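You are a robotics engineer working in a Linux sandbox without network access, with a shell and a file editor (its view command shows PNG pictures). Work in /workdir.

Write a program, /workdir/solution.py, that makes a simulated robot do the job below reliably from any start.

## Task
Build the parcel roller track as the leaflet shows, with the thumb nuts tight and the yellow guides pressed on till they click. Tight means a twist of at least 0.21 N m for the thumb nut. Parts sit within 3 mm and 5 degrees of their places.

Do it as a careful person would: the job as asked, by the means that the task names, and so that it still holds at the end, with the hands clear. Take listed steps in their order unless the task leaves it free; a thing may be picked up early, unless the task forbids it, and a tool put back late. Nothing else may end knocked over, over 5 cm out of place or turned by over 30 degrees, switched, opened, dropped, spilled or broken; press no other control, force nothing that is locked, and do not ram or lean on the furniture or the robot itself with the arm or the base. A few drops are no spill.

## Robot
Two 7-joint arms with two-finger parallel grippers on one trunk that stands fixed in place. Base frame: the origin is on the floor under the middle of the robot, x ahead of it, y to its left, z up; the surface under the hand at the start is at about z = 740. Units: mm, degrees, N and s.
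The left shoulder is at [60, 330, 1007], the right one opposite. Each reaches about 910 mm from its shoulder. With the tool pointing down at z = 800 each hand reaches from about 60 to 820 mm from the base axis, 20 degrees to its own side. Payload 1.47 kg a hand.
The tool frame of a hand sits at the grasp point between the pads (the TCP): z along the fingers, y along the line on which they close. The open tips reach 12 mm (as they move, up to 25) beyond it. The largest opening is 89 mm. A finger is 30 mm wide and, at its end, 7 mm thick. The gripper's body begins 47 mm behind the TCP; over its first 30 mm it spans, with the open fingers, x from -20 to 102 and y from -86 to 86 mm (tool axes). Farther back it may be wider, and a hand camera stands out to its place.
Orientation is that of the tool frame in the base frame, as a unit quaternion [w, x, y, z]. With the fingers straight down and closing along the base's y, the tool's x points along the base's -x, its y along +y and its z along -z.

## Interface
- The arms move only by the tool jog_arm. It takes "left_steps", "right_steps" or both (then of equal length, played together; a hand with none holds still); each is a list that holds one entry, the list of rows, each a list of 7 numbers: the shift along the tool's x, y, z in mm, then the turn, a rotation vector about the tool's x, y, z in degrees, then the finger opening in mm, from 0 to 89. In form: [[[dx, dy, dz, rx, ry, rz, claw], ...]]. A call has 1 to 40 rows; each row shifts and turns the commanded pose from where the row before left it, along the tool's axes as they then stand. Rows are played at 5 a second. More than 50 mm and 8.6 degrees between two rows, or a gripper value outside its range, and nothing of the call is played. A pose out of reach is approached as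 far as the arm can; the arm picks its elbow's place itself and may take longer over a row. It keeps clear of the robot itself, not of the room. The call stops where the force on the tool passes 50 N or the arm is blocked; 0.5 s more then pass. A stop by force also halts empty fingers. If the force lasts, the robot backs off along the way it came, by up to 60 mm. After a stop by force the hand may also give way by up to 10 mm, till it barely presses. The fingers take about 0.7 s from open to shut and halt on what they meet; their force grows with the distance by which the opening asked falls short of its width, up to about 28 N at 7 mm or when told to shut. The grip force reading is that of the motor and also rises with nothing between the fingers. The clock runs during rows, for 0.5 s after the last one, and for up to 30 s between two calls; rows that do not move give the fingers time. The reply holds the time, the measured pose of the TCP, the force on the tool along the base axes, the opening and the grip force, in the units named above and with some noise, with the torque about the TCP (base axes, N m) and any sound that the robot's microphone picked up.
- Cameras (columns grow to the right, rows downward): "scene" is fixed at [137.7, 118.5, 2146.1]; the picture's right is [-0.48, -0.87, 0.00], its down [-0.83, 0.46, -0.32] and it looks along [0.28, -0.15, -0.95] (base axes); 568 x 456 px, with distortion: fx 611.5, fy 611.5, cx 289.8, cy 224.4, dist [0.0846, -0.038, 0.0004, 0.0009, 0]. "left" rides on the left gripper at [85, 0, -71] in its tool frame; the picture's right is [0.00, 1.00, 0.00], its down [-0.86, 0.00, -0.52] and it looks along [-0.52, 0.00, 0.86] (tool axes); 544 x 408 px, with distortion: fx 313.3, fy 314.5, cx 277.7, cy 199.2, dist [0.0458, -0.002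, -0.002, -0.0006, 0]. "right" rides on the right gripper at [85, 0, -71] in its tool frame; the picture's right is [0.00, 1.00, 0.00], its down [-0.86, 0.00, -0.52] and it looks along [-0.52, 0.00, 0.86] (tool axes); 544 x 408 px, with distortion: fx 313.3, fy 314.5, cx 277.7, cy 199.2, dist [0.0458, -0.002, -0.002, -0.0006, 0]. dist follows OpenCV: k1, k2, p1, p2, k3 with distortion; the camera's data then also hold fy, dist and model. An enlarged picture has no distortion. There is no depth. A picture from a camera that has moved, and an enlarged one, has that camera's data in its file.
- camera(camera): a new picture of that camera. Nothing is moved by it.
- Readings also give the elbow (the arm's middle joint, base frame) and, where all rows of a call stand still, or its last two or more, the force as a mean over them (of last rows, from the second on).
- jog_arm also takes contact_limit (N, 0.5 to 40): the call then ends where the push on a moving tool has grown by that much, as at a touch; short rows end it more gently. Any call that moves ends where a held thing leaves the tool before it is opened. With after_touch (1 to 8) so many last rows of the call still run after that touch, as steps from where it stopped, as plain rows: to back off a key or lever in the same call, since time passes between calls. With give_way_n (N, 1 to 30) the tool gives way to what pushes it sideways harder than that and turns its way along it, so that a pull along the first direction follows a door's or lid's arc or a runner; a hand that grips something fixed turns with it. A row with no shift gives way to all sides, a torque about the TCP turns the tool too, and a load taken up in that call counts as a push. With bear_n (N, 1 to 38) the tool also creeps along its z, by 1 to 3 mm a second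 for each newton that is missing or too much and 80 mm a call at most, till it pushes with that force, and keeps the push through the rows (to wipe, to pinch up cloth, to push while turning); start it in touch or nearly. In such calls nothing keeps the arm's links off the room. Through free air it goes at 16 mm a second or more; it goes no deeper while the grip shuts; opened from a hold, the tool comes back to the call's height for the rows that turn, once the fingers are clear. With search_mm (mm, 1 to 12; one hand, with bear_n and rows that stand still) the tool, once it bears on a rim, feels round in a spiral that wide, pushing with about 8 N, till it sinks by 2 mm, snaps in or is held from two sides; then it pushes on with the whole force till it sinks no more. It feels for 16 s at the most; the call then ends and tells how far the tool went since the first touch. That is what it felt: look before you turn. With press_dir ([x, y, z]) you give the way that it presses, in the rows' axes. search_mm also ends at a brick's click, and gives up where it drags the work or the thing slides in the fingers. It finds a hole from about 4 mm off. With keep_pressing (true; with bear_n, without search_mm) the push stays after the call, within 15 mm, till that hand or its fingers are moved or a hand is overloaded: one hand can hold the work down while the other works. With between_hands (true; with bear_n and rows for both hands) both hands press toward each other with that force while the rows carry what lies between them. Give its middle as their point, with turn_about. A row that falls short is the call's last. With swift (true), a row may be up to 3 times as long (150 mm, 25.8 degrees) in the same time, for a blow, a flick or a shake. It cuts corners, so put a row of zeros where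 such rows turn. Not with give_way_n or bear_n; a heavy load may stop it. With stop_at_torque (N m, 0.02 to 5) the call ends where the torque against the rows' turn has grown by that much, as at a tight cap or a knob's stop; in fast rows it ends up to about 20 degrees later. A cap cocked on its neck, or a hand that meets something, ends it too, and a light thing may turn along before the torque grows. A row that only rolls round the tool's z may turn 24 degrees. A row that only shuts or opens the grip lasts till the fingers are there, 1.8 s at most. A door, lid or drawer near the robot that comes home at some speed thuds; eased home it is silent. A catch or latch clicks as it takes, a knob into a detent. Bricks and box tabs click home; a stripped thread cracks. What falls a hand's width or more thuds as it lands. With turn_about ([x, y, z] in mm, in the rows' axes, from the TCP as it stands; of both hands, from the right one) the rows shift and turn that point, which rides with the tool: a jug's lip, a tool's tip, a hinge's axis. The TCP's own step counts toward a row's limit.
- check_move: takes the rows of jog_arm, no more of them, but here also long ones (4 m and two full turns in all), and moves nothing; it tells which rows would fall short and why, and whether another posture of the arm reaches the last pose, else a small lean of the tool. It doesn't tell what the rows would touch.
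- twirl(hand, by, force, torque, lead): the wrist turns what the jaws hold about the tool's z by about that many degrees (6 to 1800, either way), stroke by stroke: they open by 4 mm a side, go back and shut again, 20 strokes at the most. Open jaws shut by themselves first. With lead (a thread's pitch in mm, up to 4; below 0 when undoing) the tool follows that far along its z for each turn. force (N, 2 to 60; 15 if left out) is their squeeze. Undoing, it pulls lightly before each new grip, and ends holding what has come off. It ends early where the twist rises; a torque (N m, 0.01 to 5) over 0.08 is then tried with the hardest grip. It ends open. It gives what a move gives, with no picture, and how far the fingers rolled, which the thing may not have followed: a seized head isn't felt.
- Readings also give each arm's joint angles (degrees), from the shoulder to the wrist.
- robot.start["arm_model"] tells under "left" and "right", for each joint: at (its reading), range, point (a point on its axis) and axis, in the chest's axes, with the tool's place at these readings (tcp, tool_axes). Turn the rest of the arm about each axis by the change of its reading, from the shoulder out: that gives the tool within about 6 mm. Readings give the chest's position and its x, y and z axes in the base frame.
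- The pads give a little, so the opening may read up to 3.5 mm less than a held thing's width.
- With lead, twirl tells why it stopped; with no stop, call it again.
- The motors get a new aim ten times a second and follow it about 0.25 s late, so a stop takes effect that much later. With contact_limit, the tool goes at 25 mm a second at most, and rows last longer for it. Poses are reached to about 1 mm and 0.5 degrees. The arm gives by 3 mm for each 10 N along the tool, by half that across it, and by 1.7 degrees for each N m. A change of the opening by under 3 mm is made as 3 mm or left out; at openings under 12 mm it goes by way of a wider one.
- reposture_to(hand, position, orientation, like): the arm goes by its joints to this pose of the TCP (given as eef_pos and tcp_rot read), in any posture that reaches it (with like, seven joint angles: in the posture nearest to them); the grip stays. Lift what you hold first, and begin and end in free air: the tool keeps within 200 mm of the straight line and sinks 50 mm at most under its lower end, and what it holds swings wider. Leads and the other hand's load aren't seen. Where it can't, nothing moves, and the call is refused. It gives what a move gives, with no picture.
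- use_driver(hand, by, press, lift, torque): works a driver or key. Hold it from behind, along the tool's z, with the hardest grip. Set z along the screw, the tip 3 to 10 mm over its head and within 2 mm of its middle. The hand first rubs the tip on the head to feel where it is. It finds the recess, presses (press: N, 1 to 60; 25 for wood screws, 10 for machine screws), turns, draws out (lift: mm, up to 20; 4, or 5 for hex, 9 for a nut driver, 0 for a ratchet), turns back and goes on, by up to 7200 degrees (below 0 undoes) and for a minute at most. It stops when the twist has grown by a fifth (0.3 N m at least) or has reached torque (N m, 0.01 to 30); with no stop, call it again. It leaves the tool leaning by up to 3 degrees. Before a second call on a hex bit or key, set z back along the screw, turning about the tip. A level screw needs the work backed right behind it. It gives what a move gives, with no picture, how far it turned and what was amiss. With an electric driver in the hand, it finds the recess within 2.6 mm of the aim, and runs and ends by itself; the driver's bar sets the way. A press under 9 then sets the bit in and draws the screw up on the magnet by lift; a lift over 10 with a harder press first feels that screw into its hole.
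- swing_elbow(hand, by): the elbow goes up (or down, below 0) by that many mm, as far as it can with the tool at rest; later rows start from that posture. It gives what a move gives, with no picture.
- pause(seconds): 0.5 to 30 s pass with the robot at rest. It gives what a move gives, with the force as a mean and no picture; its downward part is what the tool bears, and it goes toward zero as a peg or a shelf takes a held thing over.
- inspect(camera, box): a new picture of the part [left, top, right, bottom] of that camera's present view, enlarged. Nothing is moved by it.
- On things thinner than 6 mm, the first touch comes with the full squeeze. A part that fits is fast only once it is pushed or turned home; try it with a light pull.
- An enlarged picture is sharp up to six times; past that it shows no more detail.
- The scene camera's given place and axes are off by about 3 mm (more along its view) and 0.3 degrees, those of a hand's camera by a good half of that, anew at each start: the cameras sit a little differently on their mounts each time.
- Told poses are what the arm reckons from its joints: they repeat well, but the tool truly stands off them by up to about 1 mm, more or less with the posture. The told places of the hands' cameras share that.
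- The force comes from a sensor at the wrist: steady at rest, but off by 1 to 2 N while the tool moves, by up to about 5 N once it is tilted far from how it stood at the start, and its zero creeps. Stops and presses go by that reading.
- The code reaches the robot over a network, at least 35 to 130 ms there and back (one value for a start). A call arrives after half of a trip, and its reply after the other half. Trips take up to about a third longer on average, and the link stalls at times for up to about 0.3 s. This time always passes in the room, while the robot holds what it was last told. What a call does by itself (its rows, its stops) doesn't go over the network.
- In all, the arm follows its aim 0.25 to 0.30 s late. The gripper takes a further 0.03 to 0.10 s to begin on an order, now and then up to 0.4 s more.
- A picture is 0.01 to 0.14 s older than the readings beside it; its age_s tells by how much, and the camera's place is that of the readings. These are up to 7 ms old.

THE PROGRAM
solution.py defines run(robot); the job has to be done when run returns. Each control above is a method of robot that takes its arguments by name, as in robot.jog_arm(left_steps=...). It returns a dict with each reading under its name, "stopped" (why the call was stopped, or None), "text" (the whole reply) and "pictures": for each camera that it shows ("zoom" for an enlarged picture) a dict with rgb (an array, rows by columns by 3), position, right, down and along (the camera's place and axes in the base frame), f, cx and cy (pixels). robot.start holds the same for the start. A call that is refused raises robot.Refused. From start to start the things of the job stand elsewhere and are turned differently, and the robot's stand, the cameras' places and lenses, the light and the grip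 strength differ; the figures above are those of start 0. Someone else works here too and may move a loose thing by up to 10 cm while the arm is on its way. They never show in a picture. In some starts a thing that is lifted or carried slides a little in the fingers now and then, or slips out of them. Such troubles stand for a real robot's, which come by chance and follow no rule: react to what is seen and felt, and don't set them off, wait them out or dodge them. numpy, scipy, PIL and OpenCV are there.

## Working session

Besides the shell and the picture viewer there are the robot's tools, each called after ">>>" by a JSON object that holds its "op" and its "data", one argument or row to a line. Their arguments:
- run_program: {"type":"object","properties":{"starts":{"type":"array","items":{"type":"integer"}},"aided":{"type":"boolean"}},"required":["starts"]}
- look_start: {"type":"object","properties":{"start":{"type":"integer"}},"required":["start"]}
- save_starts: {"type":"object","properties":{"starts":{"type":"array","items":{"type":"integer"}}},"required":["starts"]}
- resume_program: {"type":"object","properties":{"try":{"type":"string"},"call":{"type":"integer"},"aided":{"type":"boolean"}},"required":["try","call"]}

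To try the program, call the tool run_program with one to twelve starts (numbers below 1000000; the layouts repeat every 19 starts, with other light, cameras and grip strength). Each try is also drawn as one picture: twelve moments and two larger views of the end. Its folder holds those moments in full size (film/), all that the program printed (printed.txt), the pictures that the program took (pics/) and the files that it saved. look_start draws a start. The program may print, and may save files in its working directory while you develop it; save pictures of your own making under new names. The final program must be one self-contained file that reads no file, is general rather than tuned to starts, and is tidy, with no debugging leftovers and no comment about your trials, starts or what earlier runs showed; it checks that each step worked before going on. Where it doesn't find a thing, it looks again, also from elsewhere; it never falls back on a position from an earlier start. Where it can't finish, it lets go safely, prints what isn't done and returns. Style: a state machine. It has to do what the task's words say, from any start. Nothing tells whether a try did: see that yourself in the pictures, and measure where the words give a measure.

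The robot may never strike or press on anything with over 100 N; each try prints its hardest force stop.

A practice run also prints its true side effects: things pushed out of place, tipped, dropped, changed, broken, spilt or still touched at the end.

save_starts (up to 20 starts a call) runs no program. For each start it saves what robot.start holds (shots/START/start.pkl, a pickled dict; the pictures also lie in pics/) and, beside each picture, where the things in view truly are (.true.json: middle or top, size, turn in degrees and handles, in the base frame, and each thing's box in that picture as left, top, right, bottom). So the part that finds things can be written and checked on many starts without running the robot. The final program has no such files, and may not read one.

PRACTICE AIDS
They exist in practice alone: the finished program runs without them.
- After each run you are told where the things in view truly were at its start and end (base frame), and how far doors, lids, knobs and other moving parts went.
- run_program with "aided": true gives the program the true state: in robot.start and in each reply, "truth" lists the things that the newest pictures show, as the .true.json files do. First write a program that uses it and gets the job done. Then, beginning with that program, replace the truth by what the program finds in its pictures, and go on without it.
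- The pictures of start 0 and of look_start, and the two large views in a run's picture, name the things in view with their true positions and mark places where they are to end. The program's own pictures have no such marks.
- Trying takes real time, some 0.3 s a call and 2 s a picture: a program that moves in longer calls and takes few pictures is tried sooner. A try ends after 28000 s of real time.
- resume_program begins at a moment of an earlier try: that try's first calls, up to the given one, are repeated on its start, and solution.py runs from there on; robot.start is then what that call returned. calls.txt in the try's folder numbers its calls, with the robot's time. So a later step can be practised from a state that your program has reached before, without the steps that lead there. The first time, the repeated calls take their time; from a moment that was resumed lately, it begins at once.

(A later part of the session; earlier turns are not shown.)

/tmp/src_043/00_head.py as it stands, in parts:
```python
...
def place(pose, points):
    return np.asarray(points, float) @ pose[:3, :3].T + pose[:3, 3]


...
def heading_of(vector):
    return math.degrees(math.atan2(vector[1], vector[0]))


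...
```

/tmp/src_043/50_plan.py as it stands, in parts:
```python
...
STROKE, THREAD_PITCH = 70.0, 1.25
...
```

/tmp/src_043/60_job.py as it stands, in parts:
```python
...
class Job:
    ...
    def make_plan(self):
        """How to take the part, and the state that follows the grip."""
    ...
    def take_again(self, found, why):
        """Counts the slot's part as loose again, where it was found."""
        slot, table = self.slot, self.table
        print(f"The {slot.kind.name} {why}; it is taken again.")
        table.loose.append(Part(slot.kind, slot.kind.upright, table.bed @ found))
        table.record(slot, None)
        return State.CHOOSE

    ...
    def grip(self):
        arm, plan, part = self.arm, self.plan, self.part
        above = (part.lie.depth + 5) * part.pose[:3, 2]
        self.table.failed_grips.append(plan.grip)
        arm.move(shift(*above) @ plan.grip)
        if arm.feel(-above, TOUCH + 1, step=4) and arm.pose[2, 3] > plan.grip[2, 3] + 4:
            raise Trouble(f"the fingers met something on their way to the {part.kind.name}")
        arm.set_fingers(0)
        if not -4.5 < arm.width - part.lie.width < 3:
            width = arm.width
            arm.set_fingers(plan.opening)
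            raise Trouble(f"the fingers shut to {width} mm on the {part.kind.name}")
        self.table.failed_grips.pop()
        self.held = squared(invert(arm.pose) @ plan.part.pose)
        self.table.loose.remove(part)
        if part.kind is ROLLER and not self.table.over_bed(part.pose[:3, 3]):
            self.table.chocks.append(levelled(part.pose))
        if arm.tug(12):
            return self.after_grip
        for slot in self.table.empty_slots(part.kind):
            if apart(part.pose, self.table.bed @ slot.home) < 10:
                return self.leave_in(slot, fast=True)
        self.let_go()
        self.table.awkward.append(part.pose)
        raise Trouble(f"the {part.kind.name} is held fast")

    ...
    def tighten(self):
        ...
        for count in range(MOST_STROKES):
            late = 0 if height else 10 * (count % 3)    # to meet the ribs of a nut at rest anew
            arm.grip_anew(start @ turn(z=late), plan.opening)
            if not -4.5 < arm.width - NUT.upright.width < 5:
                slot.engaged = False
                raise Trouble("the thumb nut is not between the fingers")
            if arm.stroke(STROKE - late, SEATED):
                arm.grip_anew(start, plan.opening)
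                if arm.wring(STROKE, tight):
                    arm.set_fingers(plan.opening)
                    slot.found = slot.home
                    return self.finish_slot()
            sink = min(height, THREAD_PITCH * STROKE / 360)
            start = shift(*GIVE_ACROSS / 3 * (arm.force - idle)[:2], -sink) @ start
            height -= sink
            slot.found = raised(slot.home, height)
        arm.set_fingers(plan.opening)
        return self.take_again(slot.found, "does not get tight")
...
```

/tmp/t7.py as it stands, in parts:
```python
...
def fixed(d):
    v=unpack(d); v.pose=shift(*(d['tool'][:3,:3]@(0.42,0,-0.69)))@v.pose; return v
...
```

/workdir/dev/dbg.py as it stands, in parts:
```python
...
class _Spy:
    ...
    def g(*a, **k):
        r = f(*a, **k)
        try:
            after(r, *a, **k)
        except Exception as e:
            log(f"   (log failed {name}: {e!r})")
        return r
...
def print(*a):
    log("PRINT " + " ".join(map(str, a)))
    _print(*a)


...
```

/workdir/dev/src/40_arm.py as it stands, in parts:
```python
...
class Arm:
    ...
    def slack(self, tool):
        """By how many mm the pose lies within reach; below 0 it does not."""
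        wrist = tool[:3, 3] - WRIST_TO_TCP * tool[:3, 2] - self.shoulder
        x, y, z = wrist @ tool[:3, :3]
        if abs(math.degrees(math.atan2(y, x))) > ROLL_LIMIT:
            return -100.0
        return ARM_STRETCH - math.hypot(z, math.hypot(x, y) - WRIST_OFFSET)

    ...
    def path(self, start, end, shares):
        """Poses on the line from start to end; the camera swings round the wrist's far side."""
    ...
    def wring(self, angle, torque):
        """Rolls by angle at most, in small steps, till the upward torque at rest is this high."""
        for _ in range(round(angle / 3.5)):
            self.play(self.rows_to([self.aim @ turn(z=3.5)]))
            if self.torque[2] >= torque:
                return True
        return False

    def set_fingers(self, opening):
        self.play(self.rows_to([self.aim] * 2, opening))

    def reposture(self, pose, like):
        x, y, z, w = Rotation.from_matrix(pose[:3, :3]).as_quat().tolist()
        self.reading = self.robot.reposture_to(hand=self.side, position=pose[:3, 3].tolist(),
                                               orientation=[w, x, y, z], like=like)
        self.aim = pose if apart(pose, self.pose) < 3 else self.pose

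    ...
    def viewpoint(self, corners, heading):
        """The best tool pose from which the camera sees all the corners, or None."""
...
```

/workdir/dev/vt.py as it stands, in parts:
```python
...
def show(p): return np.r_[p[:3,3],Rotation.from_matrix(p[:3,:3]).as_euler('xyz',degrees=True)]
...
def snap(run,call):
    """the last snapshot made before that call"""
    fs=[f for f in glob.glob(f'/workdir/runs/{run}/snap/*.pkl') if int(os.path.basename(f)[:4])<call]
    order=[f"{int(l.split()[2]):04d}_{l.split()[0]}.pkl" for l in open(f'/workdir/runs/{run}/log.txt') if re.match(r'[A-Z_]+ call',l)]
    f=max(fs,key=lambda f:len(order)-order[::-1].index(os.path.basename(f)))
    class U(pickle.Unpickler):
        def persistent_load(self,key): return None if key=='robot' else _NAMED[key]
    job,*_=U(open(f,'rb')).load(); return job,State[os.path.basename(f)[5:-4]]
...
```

```bash
cd /workdir/dev && cat > /tmp/q.py <<'E'
import sys; sys.path.insert(0,'/workdir/dev')
from vt import *
for run,call in (('044_start419',180),('043_start407',353)):
    job,st=snap(run,call); print(st)
    plan,_=job.make_plan(); arm=plan.arm; g=job.part
    tool=arm.viewpoint(place(g.pose,g.lie.shape.box),heading_of(plan.grip[:3,0]))
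    print('from',show(arm.aim),arm.reading['right_joint angles'],'target',show(tool),arm.slack(tool))
    job2,st=snap(run,call+1); a=job2.arms[0]; print(st,show(a.pose),a.reading['right_joint angles'],a.reading['text'][:400])
E
python /tmp/q.py; sed -n '79,110p' ../runs/044_start413/log.txt | grep -v '^   #' | cut -c1-200
```

```text
State.LOOK
from [ 795.24 -123.41  805.86  164.57    4.29  120.92] [1.9, 64.1, 27.6, 54.6, -31.1, 50.8, -94.0] target [ 477.03 -106.37  875.44  180.    -15.     40.79] 291.35236554707035
State.RECOVER [ 476.2  -111.2   869.6   179.22  -14.95   41.69] [-5.4, 0.2, 32.6, 139.4, 6.6, 25.8, -20.0] clock: 344.0
left_eef_pos: [259.9, 520.0, 999.6]
left_tcp_rot: [0.0, 0.966, 0.259, 0.002]
left_contact_force: [0.0, 0.0, 0.2]
left_wrist_torque: [-0.01, 0.0, 0.0]
left_width: 88.8
left_finger_force: 0.1
left_joint angles: [-43.4, -40.8, -0.2, 146.3, 0.0, 74.4, -13.5]
left_elbow: [-50.0, 226.0, 1262.9]
right_eef_pos: [476.2, -111.2, 869.6]
right_tcp_rot: [-0.04, 0.927, 0.352, 0.124]
right_contact_f
State.LOOK
from [746.94 -19.73 804.98 164.     0.   114.31] [13.7, 58.7, 18.6, 62.5, -23.0, 45.4, -79.5] target [445.96  -3.83 850.72 180.     0.    25.31] 201.24770289347958
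State.RECOVER [444.2   -5.5  843.1  178.73  -0.42  25.66] [28.9, 15.8, 12.2, 119.2, -6.3, 45.5, 19.4] clock: 733.0
left_eef_pos: [259.4, 520.1, 1000.1]
left_tcp_rot: [0.001, 0.966, 0.258, -0.002]
left_contact_force: [-0.1, 0.0, 0.1]
left_wrist_torque: [0.01, -0.04, 0.01]
left_width: 88.9
left_finger_force: 0.0
left_joint angles: [-42.1, -40.6, -1.2, 146.0, -0.8, 74.7, -12.9]
left_elbow: [-52.9, 230.0, 1264.2]
right_eef_pos: [444.2, -5.5, 843.1]
right_tcp_rot: [0.01, 0.975, 0.222, 0.006]
right_cont
CHECK_BED call 71 t=106 cpu=33 slot 1 rail
  track match 0.63/220 change [-0.06, -0.13, 0.46, -0.0, -0.0, 0.01] bed [635.6, -71.5, 756.5, -0.0, -0.0, -90.0]
SURVEY call 74 t=110 cpu=33 slot 1 rail
  found side guide 0.69 lie 0 [584.9, -427.2, 759.5, -0.0, -0.0, 0.0]
  found side guide 0.54 lie 0 [498.7, -530.1, 758.6, 0.0, 3.6, -29.9]
  found end stop 0.77 lie 0 [470.2, -211.5, 780.0, 0.0, -0.0, 0.0]
  found thumb nut 0.82 lie 0 [517.3, -34.4, 767.5, -0.0, 0.0, -74.4]
  found thumb nut 0.78 lie 0 [419.0, -82.8, 767.5, -0.0, -0.0, -77.6]
  found thumb nut 0.78 lie 0 [506.2, -88.7, 767.5, -0.0, -0.0, -65.1]
  found thumb nut 0.73 lie 0 [407.3, -14.3, 767.5, 0.0, 0.0, -74.6]
  found roller 0.60 lie 0 [497.3, 167.8, 761.5, 0.0, 0.0, 0.2]
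  found roller 0.53 lie 0 [672.8, 168.0, 761.5, 0.0, 0.0, 0.1]
  found roller 0.52 lie 0 [496.7, 285.8, 761.5, -0.0, 0.0, 0.4]
  found roller 0.45 lie 0 [672.4, 227.5, 761.5, -0.0, -0.0, -0.1]
  found roller 0.45 lie 0 [672.5, 285.6, 761.6, -0.0, 0.0, -0.0]
  found roller 0.43 lie 0 [496.6, 227.4, 761.5, -0.0, 0.0, 0.4]
  found roller 0.43 lie 0 [672.7, 343.5, 761.5, -0.0, -0.0, 0.3]
  found rail 0.70 lie 0 [569.9, -333.8, 766.0, -0.0, 0.0, 1.0]
```

```bash
cd /workdir && cat dev/ed.py && python - <<'E'
import re
p='/workdir/dev/src/40_arm.py'; s=open(p).read()
old='''    def reposture(self, pose, like):'''
new='''    def come_off(self, opening):
        """Opens the fingers on something fixed. Once free, the arm shows where it is aimed."""
        self.set_fingers(opening)
        self.aim = self.pose

    def reposture(self, pose, like):'''
assert s.count(old)==1; open(p,'w').write(s.replace(old,new))
p='/workdir/dev/src/60_job.py'; s=open(p).read()
old='''                if arm.wring(STROKE, tight):
                    arm.set_fingers(plan.opening)'''
new='''                if arm.wring(STROKE, tight):
                    arm.come_off(plan.opening)'''
assert s.count(old)==1; s=s.replace(old,new)
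old='''        arm.set_fingers(plan.opening)
        return self.take_again(slot.found, "does not get tight")'''
new='''        arm.come_off(plan.opening)
        return self.take_again(slot.found, "does not get tight")'''
assert s.count(old)==1; s=s.replace(old,new)
open(p,'w').write(s)
E
awk 'length>100{print FILENAME": "FNR}' dev/src/*.py; dev/build.sh dev/dbg.py; cp -r dev/src /tmp/src_045
```

```text
import glob
def sub(old,new,count=1):
    hits=[p for p in glob.glob('/workdir/dev/src/*.py')+['/workdir/dev/dbg.py'] if old in open(p).read()]
    assert len(hits)==1,(hits,old[:80])
    s=open(hits[0]).read(); assert count==0 or s.count(old)==count,(s.count(old),old[:80])
    open(hits[0],'w').write(s.replace(old,new))
def between(start,end,new):
    hits=[p for p in glob.glob('/workdir/dev/src/*.py') if start in open(p).read()]
    assert len(hits)==1,(hits,start)
    s=open(hits[0]).read(); a=s.index(start); b=s.index(end,a+len(start)) if end else len(s)
    open(hits[0],'w').write(s[:a]+new+s[b:])
2323 solution.py
```

>>> {"op": "run_program", "data": {
  "starts": [190006,190007,190008,190009,190010,190011,190012,190013,190014,190015,190016,190001]
}}

```text
start 190006: the program ran to its end; ended at 1368 s after 737 calls; force stops 0; side effects: none; picture: runs/045_start190006/film.png
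truly, at the start (base frame, mm): notched rail middle [635.0, -355.0, 766.0], turned 0.0 degrees; notched rail middle [635.0, -415.0, 766.0], turned 0.0 degrees; steel roller middle [723.0, 120.0, 761.0], turned -90.0 degrees; steel roller middle [547.0, 120.0, 761.0], turned -90.0 degrees; steel roller middle [723.0, 178.0, 761.0], turned -90.0 degrees; steel roller middle [547.0, 178.0, 761.0], turned -90.0 degrees; steel roller middle [723.0, 236.0, 761.0], turned -90.0 degrees; steel roller middle [547.0, 236.0, 761.0], turned -90.0 degrees; steel roller middle [723.0, 294.0, 761.0], turned -90.0 degrees; end stop middle [520.0, -260.0, 780.0], turned -90.0 degrees; side guide middle [635.0, -475.0, 759.0], turned 0.0 degrees; side guide middle [576.0, -556.0, 759.0], turned 172.0 degrees; thumb nut middle [601.0, 301.0, 767.0], turned -44.0 degrees; thumb nut middle [471.0, -209.0, 767.0], turned -174.0 degrees; thumb nut middle [461.0, 65.0, 767.0], turned 22.0 degrees; thumb nut middle [527.0, -113.0, 767.0], turned -109.0 degrees
truly, at the end (base frame, mm): notched rail middle [751.0, -118.0, 773.0], turned 91.0 degrees; notched rail middle [618.0, -119.0, 773.0], turned 91.0 degrees; steel roller middle [684.0, -233.0, 778.0], turned -89.0 degrees; steel roller middle [685.0, -194.0, 778.0], turned -89.0 degrees; steel roller middle [684.0, -157.0, 778.0], turned -89.0 degrees; steel roller middle [685.0, -119.0, 778.0], turned -89.0 degrees; steel roller middle [685.0, -81.0, 778.0], turned -89.0 degrees; steel roller middle [683.0, -43.0, 778.0], turned -89.0 degrees; steel roller middle [684.0, -5.0, 778.0], turned -90.0 degrees; end stop middle [685.0, -271.0, 787.0], turned -89.0 degrees; side guide middle [751.0, -118.0, 796.0], turned -89.0 degrees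; side guide middle [618.0, -119.0, 796.0], turned -89.0 degrees; thumb nut middle [750.0, 33.0, 778.0], turned -81.0 degrees; thumb nut middle [619.0, -271.0, 778.0], turned 151.0 degrees; thumb nut middle [618.0, 33.0, 778.0], turned 8.0 degrees; thumb nut middle [751.0, -271.0, 778.0], turned -142.0 degrees
Trouble in PLACE: the right arm stopped: stopped in row 5 (right hand): the held thing left the tool; the commanded pose is now the measured one
t=1368 calls=737 pics=150 cpu=136 troubles=1 done=xxxxxxxxxxxxxxxx []

start 190007: the program ran to its end; ended at 1255 s after 681 calls; force stops 0; side effects: none; picture: runs/045_start190007/film.png
truly, at the start (base frame, mm): notched rail middle [585.0, -355.0, 766.0], turned 0.0 degrees; notched rail middle [585.0, -415.0, 766.0], turned 0.0 degrees; steel roller middle [673.0, 120.0, 761.0], turned -90.0 degrees; steel roller middle [497.0, 120.0, 761.0], turned -90.0 degrees; steel roller middle [673.0, 178.0, 761.0], turned -90.0 degrees; steel roller middle [497.0, 178.0, 761.0], turned -90.0 degrees; steel roller middle [673.0, 236.0, 761.0], turned -90.0 degrees; steel roller middle [497.0, 236.0, 761.0], turned -90.0 degrees; steel roller middle [673.0, 294.0, 761.0], turned -90.0 degrees; end stop middle [470.0, -260.0, 780.0], turned -90.0 degrees; side guide middle [585.0, -475.0, 759.0], turned 0.0 degrees; side guide middle [585.0, -527.0, 759.0], turned 0.0 degrees; thumb nut middle [511.0, 51.0, 767.0], turned -32.0 degrees; thumb nut middle [467.0, -109.0, 767.0], turned -141.0 degrees; thumb nut middle [450.0, -184.0, 767.0], turned 83.0 degrees; thumb nut middle [751.0, -177.0, 767.0], turned -174.0 degrees
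truly, at the end (base frame, mm): notched rail middle [701.0, -119.0, 773.0], turned 90.0 degrees; notched rail middle [569.0, -120.0, 773.0], turned 90.0 degrees; steel roller middle [635.0, -233.0, 778.0], turned -90.0 degrees; steel roller middle [636.0, -195.0, 778.0], turned -90.0 degrees; steel roller middle [635.0, -157.0, 778.0], turned -90.0 degrees; steel roller middle [635.0, -119.0, 778.0], turned -90.0 degrees; steel roller middle [633.0, -81.0, 778.0], turned -90.0 degrees; steel roller middle [635.0, -44.0, 778.0], turned -90.0 degrees; steel roller middle [634.0, -5.0, 778.0], turned -90.0 degrees; end stop middle [635.0, -271.0, 787.0], turned -90.0 degrees; side guide middle [701.0, -119.0, 796.0], turned -90.0 degrees; side guide middle [569.0, -120.0, 796.0], turned 90.0 degrees; thumb nut middle [700.0, 33.0, 778.0], turned -51.0 degrees; thumb nut middle [568.0, 33.0, 778.0], turned -147.0 degrees; thumb nut middle [569.0, -271.0, 778.0], turned 40.0 degrees; thumb nut middle [701.0, -271.0, 778.0], turned 161.0 degrees
t=1255 calls=681 pics=126 cpu=119 troubles=0 done=xxxxxxxxxxxxxxxx []

start 190008: the program ran to its end; ended at 1308 s after 705 calls; force stops 0; side effects: none; picture: runs/045_start190008/film.png
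truly, at the start (base frame, mm): notched rail middle [626.0, -388.0, 766.0], turned -178.0 degrees; notched rail middle [635.0, -465.0, 766.0], turned 0.0 degrees; steel roller middle [723.0, 70.0, 761.0], turned -90.0 degrees; steel roller middle [547.0, 70.0, 761.0], turned -90.0 degrees; steel roller middle [723.0, 128.0, 761.0], turned -90.0 degrees; steel roller middle [547.0, 128.0, 761.0], turned -90.0 degrees; steel roller middle [723.0, 186.0, 761.0], turned -90.0 degrees; steel roller middle [547.0, 186.0, 761.0], turned -90.0 degrees; steel roller middle [723.0, 244.0, 761.0], turned -90.0 degrees; end stop middle [520.0, -310.0, 780.0], turned -90.0 degrees; side guide middle [624.0, -619.0, 759.0], turned 173.0 degrees; side guide middle [635.0, -577.0, 759.0], turned 0.0 degrees; thumb nut middle [614.0, 277.0, 767.0], turned -141.0 degrees; thumb nut middle [457.0, 2.0, 767.0], turned 145.0 degrees; thumb nut middle [557.0, -21.0, 767.0], turned 117.0 degrees; thumb nut middle [557.0, -251.0, 767.0], turned -39.0 degrees
truly, at the end (base frame, mm): notched rail middle [751.0, -170.0, 773.0], turned -90.0 degrees; notched rail middle [619.0, -170.0, 773.0], turned 90.0 degrees; steel roller middle [685.0, -285.0, 778.0], turned -90.0 degrees; steel roller middle [685.0, -247.0, 778.0], turned -90.0 degrees; steel roller middle [684.0, -209.0, 778.0], turned -90.0 degrees; steel roller middle [684.0, -171.0, 778.0], turned -90.0 degrees; steel roller middle [684.0, -133.0, 778.0], turned -90.0 degrees; steel roller middle [685.0, -95.0, 778.0], turned -90.0 degrees; steel roller middle [686.0, -56.0, 778.0], turned -90.0 degrees; end stop middle [685.0, -322.0, 787.0], turned -90.0 degrees; side guide middle [619.0, -170.0, 796.0], turned -90.0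 degrees; side guide middle [751.0, -170.0, 796.0], turned -90.0 degrees; thumb nut middle [751.0, -17.0, 778.0], turned -172.0 degrees; thumb nut middle [619.0, -18.0, 778.0], turned 128.0 degrees; thumb nut middle [619.0, -322.0, 778.0], turned 73.0 degrees; thumb nut middle [751.0, -321.0, 778.0], turned -53.0 degrees
t=1308 calls=705 pics=130 cpu=120 troubles=0 done=xxxxxxxxxxxxxxxx []

start 190009: the program ran to its end; ended at 1262 s after 655 calls; force stops 0; side effects: none; picture: runs/045_start190009/film.png
truly, at the start (base frame, mm): notched rail middle [535.0, -355.0, 766.0], turned 0.0 degrees; notched rail middle [535.0, -415.0, 766.0], turned 0.0 degrees; steel roller middle [623.0, 120.0, 761.0], turned -90.0 degrees; steel roller middle [447.0, 120.0, 761.0], turned -90.0 degrees; steel roller middle [623.0, 178.0, 761.0], turned -90.0 degrees; steel roller middle [447.0, 178.0, 761.0], turned -90.0 degrees; steel roller middle [623.0, 236.0, 761.0], turned -90.0 degrees; steel roller middle [447.0, 236.0, 761.0], turned -90.0 degrees; steel roller middle [623.0, 294.0, 761.0], turned -90.0 degrees; end stop middle [420.0, -260.0, 780.0], turned -90.0 degrees; side guide middle [535.0, -475.0, 759.0], turned 0.0 degrees; side guide middle [571.0, -531.0, 759.0], turned 6.0 degrees; thumb nut middle [357.0, 17.0, 767.0], turned 73.0 degrees; thumb nut middle [710.0, 31.0, 767.0], turned 6.0 degrees; thumb nut middle [386.0, -307.0, 767.0], turned 36.0 degrees; thumb nut middle [360.0, -178.0, 767.0], turned -70.0 degrees
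truly, at the end (base frame, mm): notched rail middle [650.0, -119.0, 773.0], turned 90.0 degrees; notched rail middle [519.0, -121.0, 773.0], turned 90.0 degrees; steel roller middle [585.0, -234.0, 778.0], turned -89.0 degrees; steel roller middle [585.0, -196.0, 778.0], turned -89.0 degrees; steel roller middle [584.0, -158.0, 778.0], turned -89.0 degrees; steel roller middle [585.0, -120.0, 778.0], turned -89.0 degrees; steel roller middle [584.0, -82.0, 778.0], turned -89.0 degrees; steel roller middle [584.0, -44.0, 778.0], turned -89.0 degrees; steel roller middle [584.0, -6.0, 778.0], turned -89.0 degrees; end stop middle [585.0, -271.0, 787.0], turned -90.0 degrees; side guide middle [519.0, -121.0, 796.0], turned 90.0 degrees; side guide middle [650.0, -119.0, 796.0], turned 90.0 degrees; thumb nut middle [517.0, 32.0, 778.0], turned 70.0 degrees; thumb nut middle [649.0, 33.0, 778.0], turned -21.0 degrees; thumb nut middle [651.0, -271.0, 778.0], turned 8.0 degrees; thumb nut middle [519.0, -272.0, 778.0], turned -113.0 degrees
t=1262 calls=655 pics=106 cpu=111 troubles=0 done=xxxxxxxxxxxxxxxx []

start 190010: the program ran to its end; ended at 1322 s after 680 calls; force stops 0; side effects: none; picture: runs/045_start190010/film.png
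truly, at the start (base frame, mm): notched rail middle [635.0, -305.0, 766.0], turned 0.0 degrees; notched rail middle [635.0, -365.0, 766.0], turned 0.0 degrees; steel roller middle [723.0, 170.0, 761.0], turned -90.0 degrees; steel roller middle [547.0, 170.0, 761.0], turned -90.0 degrees; steel roller middle [723.0, 228.0, 761.0], turned -90.0 degrees; steel roller middle [547.0, 228.0, 761.0], turned -90.0 degrees; steel roller middle [723.0, 286.0, 761.0], turned -90.0 degrees; steel roller middle [547.0, 286.0, 761.0], turned -90.0 degrees; steel roller middle [723.0, 344.0, 761.0], turned -90.0 degrees; end stop middle [520.0, -210.0, 780.0], turned -90.0 degrees; side guide middle [635.0, -425.0, 759.0], turned 0.0 degrees; side guide middle [635.0, -477.0, 759.0], turned 0.0 degrees; thumb nut middle [803.0, -9.0, 767.0], turned 69.0 degrees; thumb nut middle [486.0, 45.0, 767.0], turned 1.0 degrees; thumb nut middle [478.0, -71.0, 767.0], turned 66.0 degrees; thumb nut middle [461.0, -173.0, 767.0], turned -22.0 degrees
truly, at the end (base frame, mm): notched rail middle [749.0, -70.0, 773.0], turned 90.0 degrees; notched rail middle [618.0, -71.0, 773.0], turned 90.0 degrees; steel roller middle [683.0, -184.0, 778.0], turned -90.0 degrees; steel roller middle [683.0, -146.0, 778.0], turned -90.0 degrees; steel roller middle [683.0, -109.0, 778.0], turned -90.0 degrees; steel roller middle [684.0, -71.0, 778.0], turned -90.0 degrees; steel roller middle [684.0, -33.0, 778.0], turned -90.0 degrees; steel roller middle [683.0, 6.0, 778.0], turned -90.0 degrees; steel roller middle [684.0, 43.0, 778.0], turned -90.0 degrees; end stop middle [684.0, -222.0, 787.0], turned -90.0 degrees; side guide middle [749.0, -70.0, 796.0], turned -90.0 degrees; side guide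 middle [618.0, -71.0, 796.0], turned 90.0 degrees; thumb nut middle [750.0, 82.0, 778.0], turned 40.0 degrees; thumb nut middle [618.0, 82.0, 778.0], turned -26.0 degrees; thumb nut middle [750.0, -222.0, 778.0], turned 40.0 degrees; thumb nut middle [618.0, -222.0, 778.0], turned -50.0 degrees
t=1322 calls=680 pics=126 cpu=119 troubles=0 done=xxxxxxxxxxxxxxxx []

start 190011: the program ran to its end; ended at 1341 s after 710 calls; force stops 0; side effects: none; picture: runs/045_start190011/film.png
truly, at the start (base frame, mm): notched rail middle [635.0, -305.0, 766.0], turned 0.0 degrees; notched rail middle [635.0, -365.0, 766.0], turned 0.0 degrees; steel roller middle [723.0, 170.0, 761.0], turned -90.0 degrees; steel roller middle [547.0, 170.0, 761.0], turned -90.0 degrees; steel roller middle [723.0, 228.0, 761.0], turned -90.0 degrees; steel roller middle [547.0, 228.0, 761.0], turned -90.0 degrees; steel roller middle [723.0, 286.0, 761.0], turned -90.0 degrees; steel roller middle [547.0, 286.0, 761.0], turned -90.0 degrees; steel roller middle [723.0, 344.0, 761.0], turned -90.0 degrees; end stop middle [520.0, -210.0, 780.0], turned -90.0 degrees; side guide middle [709.0, -456.0, 759.0], turned -170.0 degrees; side guide middle [705.0, -560.0, 750.0], turned 171.0 degrees; thumb nut middle [546.0, 341.0, 767.0], turned 36.0 degrees; thumb nut middle [520.0, 2.0, 767.0], turned 90.0 degrees; thumb nut middle [494.0, 50.0, 767.0], turned -17.0 degrees; thumb nut middle [569.0, -252.0, 767.0], turned -100.0 degrees
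truly, at the end (base frame, mm): notched rail middle [751.0, -69.0, 773.0], turned 90.0 degrees; notched rail middle [619.0, -69.0, 773.0], turned 90.0 degrees; steel roller middle [685.0, -183.0, 778.0], turned -90.0 degrees; steel roller middle [684.0, -145.0, 778.0], turned -90.0 degrees; steel roller middle [685.0, -107.0, 778.0], turned -90.0 degrees; steel roller middle [685.0, -69.0, 778.0], turned -90.0 degrees; steel roller middle [685.0, -31.0, 778.0], turned -90.0 degrees; steel roller middle [685.0, 7.0, 778.0], turned -90.0 degrees; steel roller middle [685.0, 45.0, 778.0], turned -90.0 degrees; end stop middle [686.0, -221.0, 787.0], turned -90.0 degrees; side guide middle [751.0, -69.0, 796.0], turned -90.0 degrees; side guide middle [619.0, -69.0, 796.0], turned 90.0 degrees; thumb nut middle [750.0, 83.0, 778.0], turned -22.0 degrees; thumb nut middle [619.0, -222.0, 778.0], turned 69.0 degrees; thumb nut middle [618.0, 82.0, 778.0], turned -31.0 degrees; thumb nut middle [751.0, -221.0, 778.0], turned -112.0 degrees
t=1341 calls=710 pics=130 cpu=120 troubles=0 done=xxxxxxxxxxxxxxxx []

start 190012: the program ran to its end; ended at 1366 s after 749 calls; force stops 0; side effects: none; picture: runs/045_start190012/film.png
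truly, at the start (base frame, mm): notched rail middle [585.0, -255.0, 766.0], turned 0.0 degrees; notched rail middle [585.0, -315.0, 766.0], turned 0.0 degrees; steel roller middle [673.0, 220.0, 761.0], turned -90.0 degrees; steel roller middle [497.0, 220.0, 761.0], turned -90.0 degrees; steel roller middle [673.0, 278.0, 761.0], turned -90.0 degrees; steel roller middle [497.0, 278.0, 761.0], turned -90.0 degrees; steel roller middle [673.0, 336.0, 761.0], turned -90.0 degrees; steel roller middle [497.0, 336.0, 761.0], turned -90.0 degrees; steel roller middle [673.0, 394.0, 761.0], turned -90.0 degrees; end stop middle [470.0, -160.0, 780.0], turned -90.0 degrees; side guide middle [585.0, -375.0, 759.0], turned 0.0 degrees; side guide middle [664.0, -441.0, 759.0], turned -3.0 degrees; thumb nut middle [421.0, 41.0, 767.0], turned -2.0 degrees; thumb nut middle [437.0, -90.0, 767.0], turned 37.0 degrees; thumb nut middle [415.0, -31.0, 767.0], turned 30.0 degrees; thumb nut middle [408.0, -180.0, 767.0], turned 154.0 degrees
truly, at the end (base frame, mm): notched rail middle [701.0, -19.0, 773.0], turned 91.0 degrees; notched rail middle [568.0, -21.0, 773.0], turned 91.0 degrees; steel roller middle [636.0, -134.0, 778.0], turned -89.0 degrees; steel roller middle [636.0, -96.0, 778.0], turned -89.0 degrees; steel roller middle [635.0, -57.0, 778.0], turned -89.0 degrees; steel roller middle [635.0, -20.0, 778.0], turned -89.0 degrees; steel roller middle [634.0, 18.0, 778.0], turned -89.0 degrees; steel roller middle [633.0, 56.0, 778.0], turned -89.0 degrees; steel roller middle [634.0, 95.0, 778.0], turned -89.0 degrees; end stop middle [636.0, -172.0, 787.0], turned -90.0 degrees; side guide middle [568.0, -21.0, 796.0], turned 91.0 degrees; side guide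 middle [701.0, -19.0, 796.0], turned -89.0 degrees; thumb nut middle [699.0, 133.0, 778.0], turned -29.0 degrees; thumb nut middle [701.0, -171.0, 778.0], turned 8.0 degrees; thumb nut middle [567.0, 132.0, 778.0], turned 10.0 degrees; thumb nut middle [569.0, -172.0, 778.0], turned 136.0 degrees
Trouble in PLACE: the right arm stopped: stopped in row 4 (right hand): the held thing left the tool; the commanded pose is now the measured one
Trouble in PLACE: the left arm stopped: stopped in row 4 (left hand): the held thing left the tool; the commanded pose is now the measured one
t=1366 calls=749 pics=155 cpu=175 troubles=2 done=xxxxxxxxxxxxxxxx []

start 190013: the program ran to its end; ended at 1278 s after 718 calls; force stops 0; side effects: none; picture: runs/045_start190013/film.png
truly, at the start (base frame, mm): notched rail middle [635.0, -255.0, 766.0], turned 0.0 degrees; notched rail middle [635.0, -315.0, 766.0], turned 0.0 degrees; steel roller middle [723.0, 220.0, 761.0], turned -90.0 degrees; steel roller middle [547.0, 220.0, 761.0], turned -90.0 degrees; steel roller middle [723.0, 278.0, 761.0], turned -90.0 degrees; steel roller middle [547.0, 278.0, 761.0], turned -90.0 degrees; steel roller middle [723.0, 336.0, 761.0], turned -90.0 degrees; steel roller middle [547.0, 336.0, 761.0], turned -90.0 degrees; steel roller middle [723.0, 394.0, 761.0], turned -90.0 degrees; end stop middle [520.0, -160.0, 780.0], turned -90.0 degrees; side guide middle [635.0, -375.0, 759.0], turned 0.0 degrees; side guide middle [617.0, -458.0, 759.0], turned 165.0 degrees; thumb nut middle [465.0, 7.0, 767.0], turned 117.0 degrees; thumb nut middle [542.0, 62.0, 767.0], turned 62.0 degrees; thumb nut middle [471.0, -48.0, 767.0], turned 49.0 degrees; thumb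 nut middle [473.0, 139.0, 767.0], turned 98.0 degrees
truly, at the end (base frame, mm): notched rail middle [750.0, -19.0, 773.0], turned 90.0 degrees; notched rail middle [619.0, -20.0, 773.0], turned 90.0 degrees; steel roller middle [684.0, 95.0, 778.0], turned -90.0 degrees; steel roller middle [684.0, -134.0, 778.0], turned -90.0 degrees; steel roller middle [685.0, -96.0, 778.0], turned -90.0 degrees; steel roller middle [685.0, -58.0, 778.0], turned -90.0 degrees; steel roller middle [685.0, -20.0, 778.0], turned -90.0 degrees; steel roller middle [684.0, 18.0, 778.0], turned -90.0 degrees; steel roller middle [684.0, 57.0, 778.0], turned -90.0 degrees; end stop middle [685.0, -171.0, 787.0], turned -90.0 degrees; side guide middle [750.0, -19.0, 796.0], turned -90.0 degrees; side guide middle [619.0, -20.0, 796.0], turned -90.0 degrees; thumb nut middle [618.0, -172.0, 778.0], turned 100.0 degrees; thumb nut middle [750.0, 132.0, 778.0], turned 39.0 degrees; thumb nut middle [750.0, -172.0, 778.0], turned 41.0 degrees; thumb nut middle [618.0, 132.0, 778.0], turned 71.0 degrees
t=1278 calls=718 pics=148 cpu=126 troubles=0 done=xxxxxxxxxxxxxxxx []

start 190014: the program ran to its end; ended at 1331 s after 741 calls; force stops 0; side effects: none; picture: runs/045_start190014/film.png
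truly, at the start (base frame, mm): notched rail middle [585.0, -305.0, 766.0], turned 0.0 degrees; notched rail middle [585.0, -365.0, 766.0], turned 0.0 degrees; steel roller middle [673.0, 170.0, 761.0], turned -90.0 degrees; steel roller middle [497.0, 170.0, 761.0], turned -90.0 degrees; steel roller middle [673.0, 228.0, 761.0], turned -90.0 degrees; steel roller middle [497.0, 228.0, 761.0], turned -90.0 degrees; steel roller middle [673.0, 286.0, 761.0], turned -90.0 degrees; steel roller middle [497.0, 286.0, 761.0], turned -90.0 degrees; steel roller middle [673.0, 344.0, 761.0], turned -90.0 degrees; end stop middle [470.0, -210.0, 780.0], turned -90.0 degrees; side guide middle [585.0, -425.0, 759.0], turned 0.0 degrees; side guide middle [499.0, -527.0, 759.0], turned 150.0 degrees; thumb nut middle [419.0, -81.0, 767.0], turned 133.0 degrees; thumb nut middle [506.0, -87.0, 767.0], turned -96.0 degrees; thumb nut middle [408.0, -14.0, 767.0], turned -45.0 degrees; thumb nut middle [518.0, -34.0, 767.0], turned 16.0 degrees
truly, at the end (base frame, mm): notched rail middle [701.0, -70.0, 773.0], turned 90.0 degrees; notched rail middle [568.0, -71.0, 773.0], turned 90.0 degrees; steel roller middle [634.0, -185.0, 778.0], turned -90.0 degrees; steel roller middle [634.0, -147.0, 778.0], turned -90.0 degrees; steel roller middle [634.0, -108.0, 778.0], turned -90.0 degrees; steel roller middle [634.0, -71.0, 778.0], turned -90.0 degrees; steel roller middle [634.0, -33.0, 778.0], turned -90.0 degrees; steel roller middle [635.0, 5.0, 778.0], turned -90.0 degrees; steel roller middle [634.0, 44.0, 778.0], turned -90.0 degrees; end stop middle [635.0, -222.0, 787.0], turned -90.0 degrees; side guide middle [701.0, -70.0, 796.0], turned -90.0 degrees; side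 guide middle [568.0, -71.0, 796.0], turned -90.0 degrees; thumb nut middle [568.0, -222.0, 778.0], turned 99.0 degrees; thumb nut middle [700.0, -222.0, 778.0], turned -118.0 degrees; thumb nut middle [568.0, 82.0, 778.0], turned -55.0 degrees; thumb nut middle [700.0, 82.0, 778.0], turned -1.0 degrees
Trouble in GRIP: the fingers shut to 0.0 mm on the thumb nut
t=1331 calls=741 pics=169 cpu=138 troubles=1 done=xxxxxxxxxxxxxxxx []

start 190015: the program ran to its end; ended at 1287 s after 657 calls; force stops 0; side effects: none; picture: runs/045_start190015/film.png
truly, at the start (base frame, mm): notched rail middle [635.0, -405.0, 766.0], turned 0.0 degrees; notched rail middle [635.0, -465.0, 766.0], turned 0.0 degrees; steel roller middle [723.0, 70.0, 761.0], turned -90.0 degrees; steel roller middle [547.0, 70.0, 761.0], turned -90.0 degrees; steel roller middle [723.0, 128.0, 761.0], turned -90.0 degrees; steel roller middle [547.0, 128.0, 761.0], turned -90.0 degrees; steel roller middle [723.0, 186.0, 761.0], turned -90.0 degrees; steel roller middle [547.0, 186.0, 761.0], turned -90.0 degrees; steel roller middle [723.0, 244.0, 761.0], turned -90.0 degrees; end stop middle [520.0, -310.0, 780.0], turned -90.0 degrees; side guide middle [635.0, -525.0, 759.0], turned 0.0 degrees; side guide middle [657.0, -635.0, 758.0], turned -143.0 degrees; thumb nut middle [468.0, -180.0, 767.0], turned -173.0 degrees; thumb nut middle [559.0, -36.0, 767.0], turned 115.0 degrees; thumb nut middle [553.0, -182.0, 767.0], turned -9.0 degrees; thumb nut middle [486.0, 13.0, 767.0], turned -135.0 degrees
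truly, at the end (base frame, mm): notched rail middle [750.0, -169.0, 773.0], turned 90.0 degrees; notched rail middle [619.0, -170.0, 773.0], turned 90.0 degrees; steel roller middle [684.0, -284.0, 778.0], turned -89.0 degrees; steel roller middle [685.0, -246.0, 778.0], turned -89.0 degrees; steel roller middle [684.0, -208.0, 778.0], turned -89.0 degrees; steel roller middle [684.0, -170.0, 778.0], turned -89.0 degrees; steel roller middle [685.0, -132.0, 778.0], turned -89.0 degrees; steel roller middle [685.0, -94.0, 778.0], turned -90.0 degrees; steel roller middle [685.0, -56.0, 778.0], turned -90.0 degrees; end stop middle [685.0, -322.0, 787.0], turned -90.0 degrees; side guide middle [750.0, -169.0, 796.0], turned -90.0 degrees; side guide middle [619.0, -170.0, 796.0], turned -90.0 degrees; thumb nut middle [619.0, -322.0, 778.0], turned 159.0 degrees; thumb nut middle [750.0, -18.0, 778.0], turned 70.0 degrees; thumb nut middle [751.0, -322.0, 778.0], turned -50.0 degrees; thumb nut middle [618.0, -18.0, 778.0], turned -171.0 degrees
t=1287 calls=657 pics=109 cpu=139 troubles=0 done=xxxxxxxxxxxxxxxx []

start 190016: the program ran to its end; ended at 1333 s after 699 calls; force stops 0; side effects: none; picture: runs/045_start190016/film.png
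truly, at the start (base frame, mm): notched rail middle [583.0, -566.0, 766.0], turned 179.0 degrees; notched rail middle [638.0, -416.0, 766.0], turned -176.0 degrees; steel roller middle [673.0, 120.0, 761.0], turned -90.0 degrees; steel roller middle [497.0, 120.0, 761.0], turned -90.0 degrees; steel roller middle [673.0, 178.0, 761.0], turned -90.0 degrees; steel roller middle [497.0, 178.0, 761.0], turned -90.0 degrees; steel roller middle [673.0, 236.0, 761.0], turned -90.0 degrees; steel roller middle [497.0, 236.0, 761.0], turned -90.0 degrees; steel roller middle [673.0, 294.0, 761.0], turned -90.0 degrees; end stop middle [470.0, -260.0, 780.0], turned -90.0 degrees; side guide middle [585.0, -475.0, 759.0], turned 0.0 degrees; side guide middle [585.0, -527.0, 759.0], turned 0.0 degrees; thumb nut middle [411.0, 60.0, 767.0], turned -132.0 degrees; thumb nut middle [480.0, -328.0, 767.0], turned -159.0 degrees; thumb nut middle [407.0, -156.0, 767.0], turned -136.0 degrees; thumb nut middle [414.0, -58.0, 767.0], turned -61.0 degrees
truly, at the end (base frame, mm): notched rail middle [570.0, -120.0, 773.0], turned -90.0 degrees; notched rail middle [702.0, -120.0, 773.0], turned -90.0 degrees; steel roller middle [635.0, -234.0, 778.0], turned -90.0 degrees; steel roller middle [636.0, -196.0, 778.0], turned -90.0 degrees; steel roller middle [636.0, -158.0, 778.0], turned -90.0 degrees; steel roller middle [635.0, -120.0, 778.0], turned -90.0 degrees; steel roller middle [636.0, -82.0, 778.0], turned -90.0 degrees; steel roller middle [637.0, -44.0, 778.0], turned -90.0 degrees; steel roller middle [635.0, -6.0, 778.0], turned -90.0 degrees; end stop middle [635.0, -272.0, 787.0], turned -90.0 degrees; side guide middle [702.0, -120.0, 796.0], turned -90.0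 degrees; side guide middle [570.0, -120.0, 796.0], turned 90.0 degrees; thumb nut middle [569.0, 32.0, 778.0], turned -144.0 degrees; thumb nut middle [701.0, 32.0, 778.0], turned 70.0 degrees; thumb nut middle [701.0, -272.0, 778.0], turned -172.0 degrees; thumb nut middle [569.0, -272.0, 778.0], turned -82.0 degrees
t=1333 calls=699 pics=115 cpu=131 troubles=0 done=xxxxxxxxxxxxxxxx []

start 190001: the program ran to its end; ended at 1354 s after 737 calls; force stops 0; side effects: none; picture: runs/045_start190001/film.png
truly, at the start (base frame, mm): notched rail middle [685.0, -205.0, 766.0], turned 0.0 degrees; notched rail middle [685.0, -265.0, 766.0], turned 0.0 degrees; steel roller middle [773.0, 270.0, 761.0], turned -90.0 degrees; steel roller middle [597.0, 270.0, 761.0], turned -90.0 degrees; steel roller middle [773.0, 328.0, 761.0], turned -90.0 degrees; steel roller middle [597.0, 328.0, 761.0], turned -90.0 degrees; steel roller middle [773.0, 386.0, 761.0], turned -90.0 degrees; steel roller middle [597.0, 386.0, 761.0], turned -90.0 degrees; steel roller middle [773.0, 444.0, 761.0], turned -90.0 degrees; end stop middle [570.0, -110.0, 780.0], turned -90.0 degrees; side guide middle [685.0, -325.0, 759.0], turned 0.0 degrees; side guide middle [782.0, -353.0, 759.0], turned 180.0 degrees; thumb nut middle [586.0, 34.0, 767.0], turned 4.0 degrees; thumb nut middle [496.0, -87.0, 758.0], turned -170.0 degrees; thumb nut middle [528.0, 48.0, 767.0], turned 173.0 degrees; thumb nut middle [510.0, -17.0, 767.0], turned -161.0 degrees
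truly, at the end (base frame, mm): notched rail middle [800.0, 31.0, 773.0], turned -90.0 degrees; notched rail middle [668.0, 30.0, 773.0], turned 90.0 degrees; steel roller middle [733.0, -83.0, 778.0], turned -90.0 degrees; steel roller middle [733.0, -46.0, 778.0], turned -90.0 degrees; steel roller middle [734.0, -8.0, 778.0], turned -90.0 degrees; steel roller middle [734.0, 30.0, 778.0], turned -90.0 degrees; steel roller middle [734.0, 68.0, 778.0], turned -90.0 degrees; steel roller middle [734.0, 106.0, 778.0], turned -90.0 degrees; steel roller middle [734.0, 145.0, 778.0], turned -90.0 degrees; end stop middle [735.0, -122.0, 787.0], turned -90.0 degrees; side guide middle [668.0, 30.0, 796.0], turned -90.0 degrees; side guide middle [800.0, 31.0, 796.0], turned -90.0 degrees; thumb nut middle [800.0, 182.0, 778.0], turned -20.0 degrees; thumb nut middle [669.0, -122.0, 778.0], turned 158.0 degrees; thumb nut middle [668.0, 182.0, 778.0], turned 159.0 degrees; thumb nut middle [801.0, -122.0, 778.0], turned -173.0 degrees
The side guide is not in its place; it is taken again.
The side guide is not in its place; it is taken again.
t=1354 calls=737 pics=139 cpu=130 troubles=0 done=xxxxxxxxxxxxxxxx []
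```

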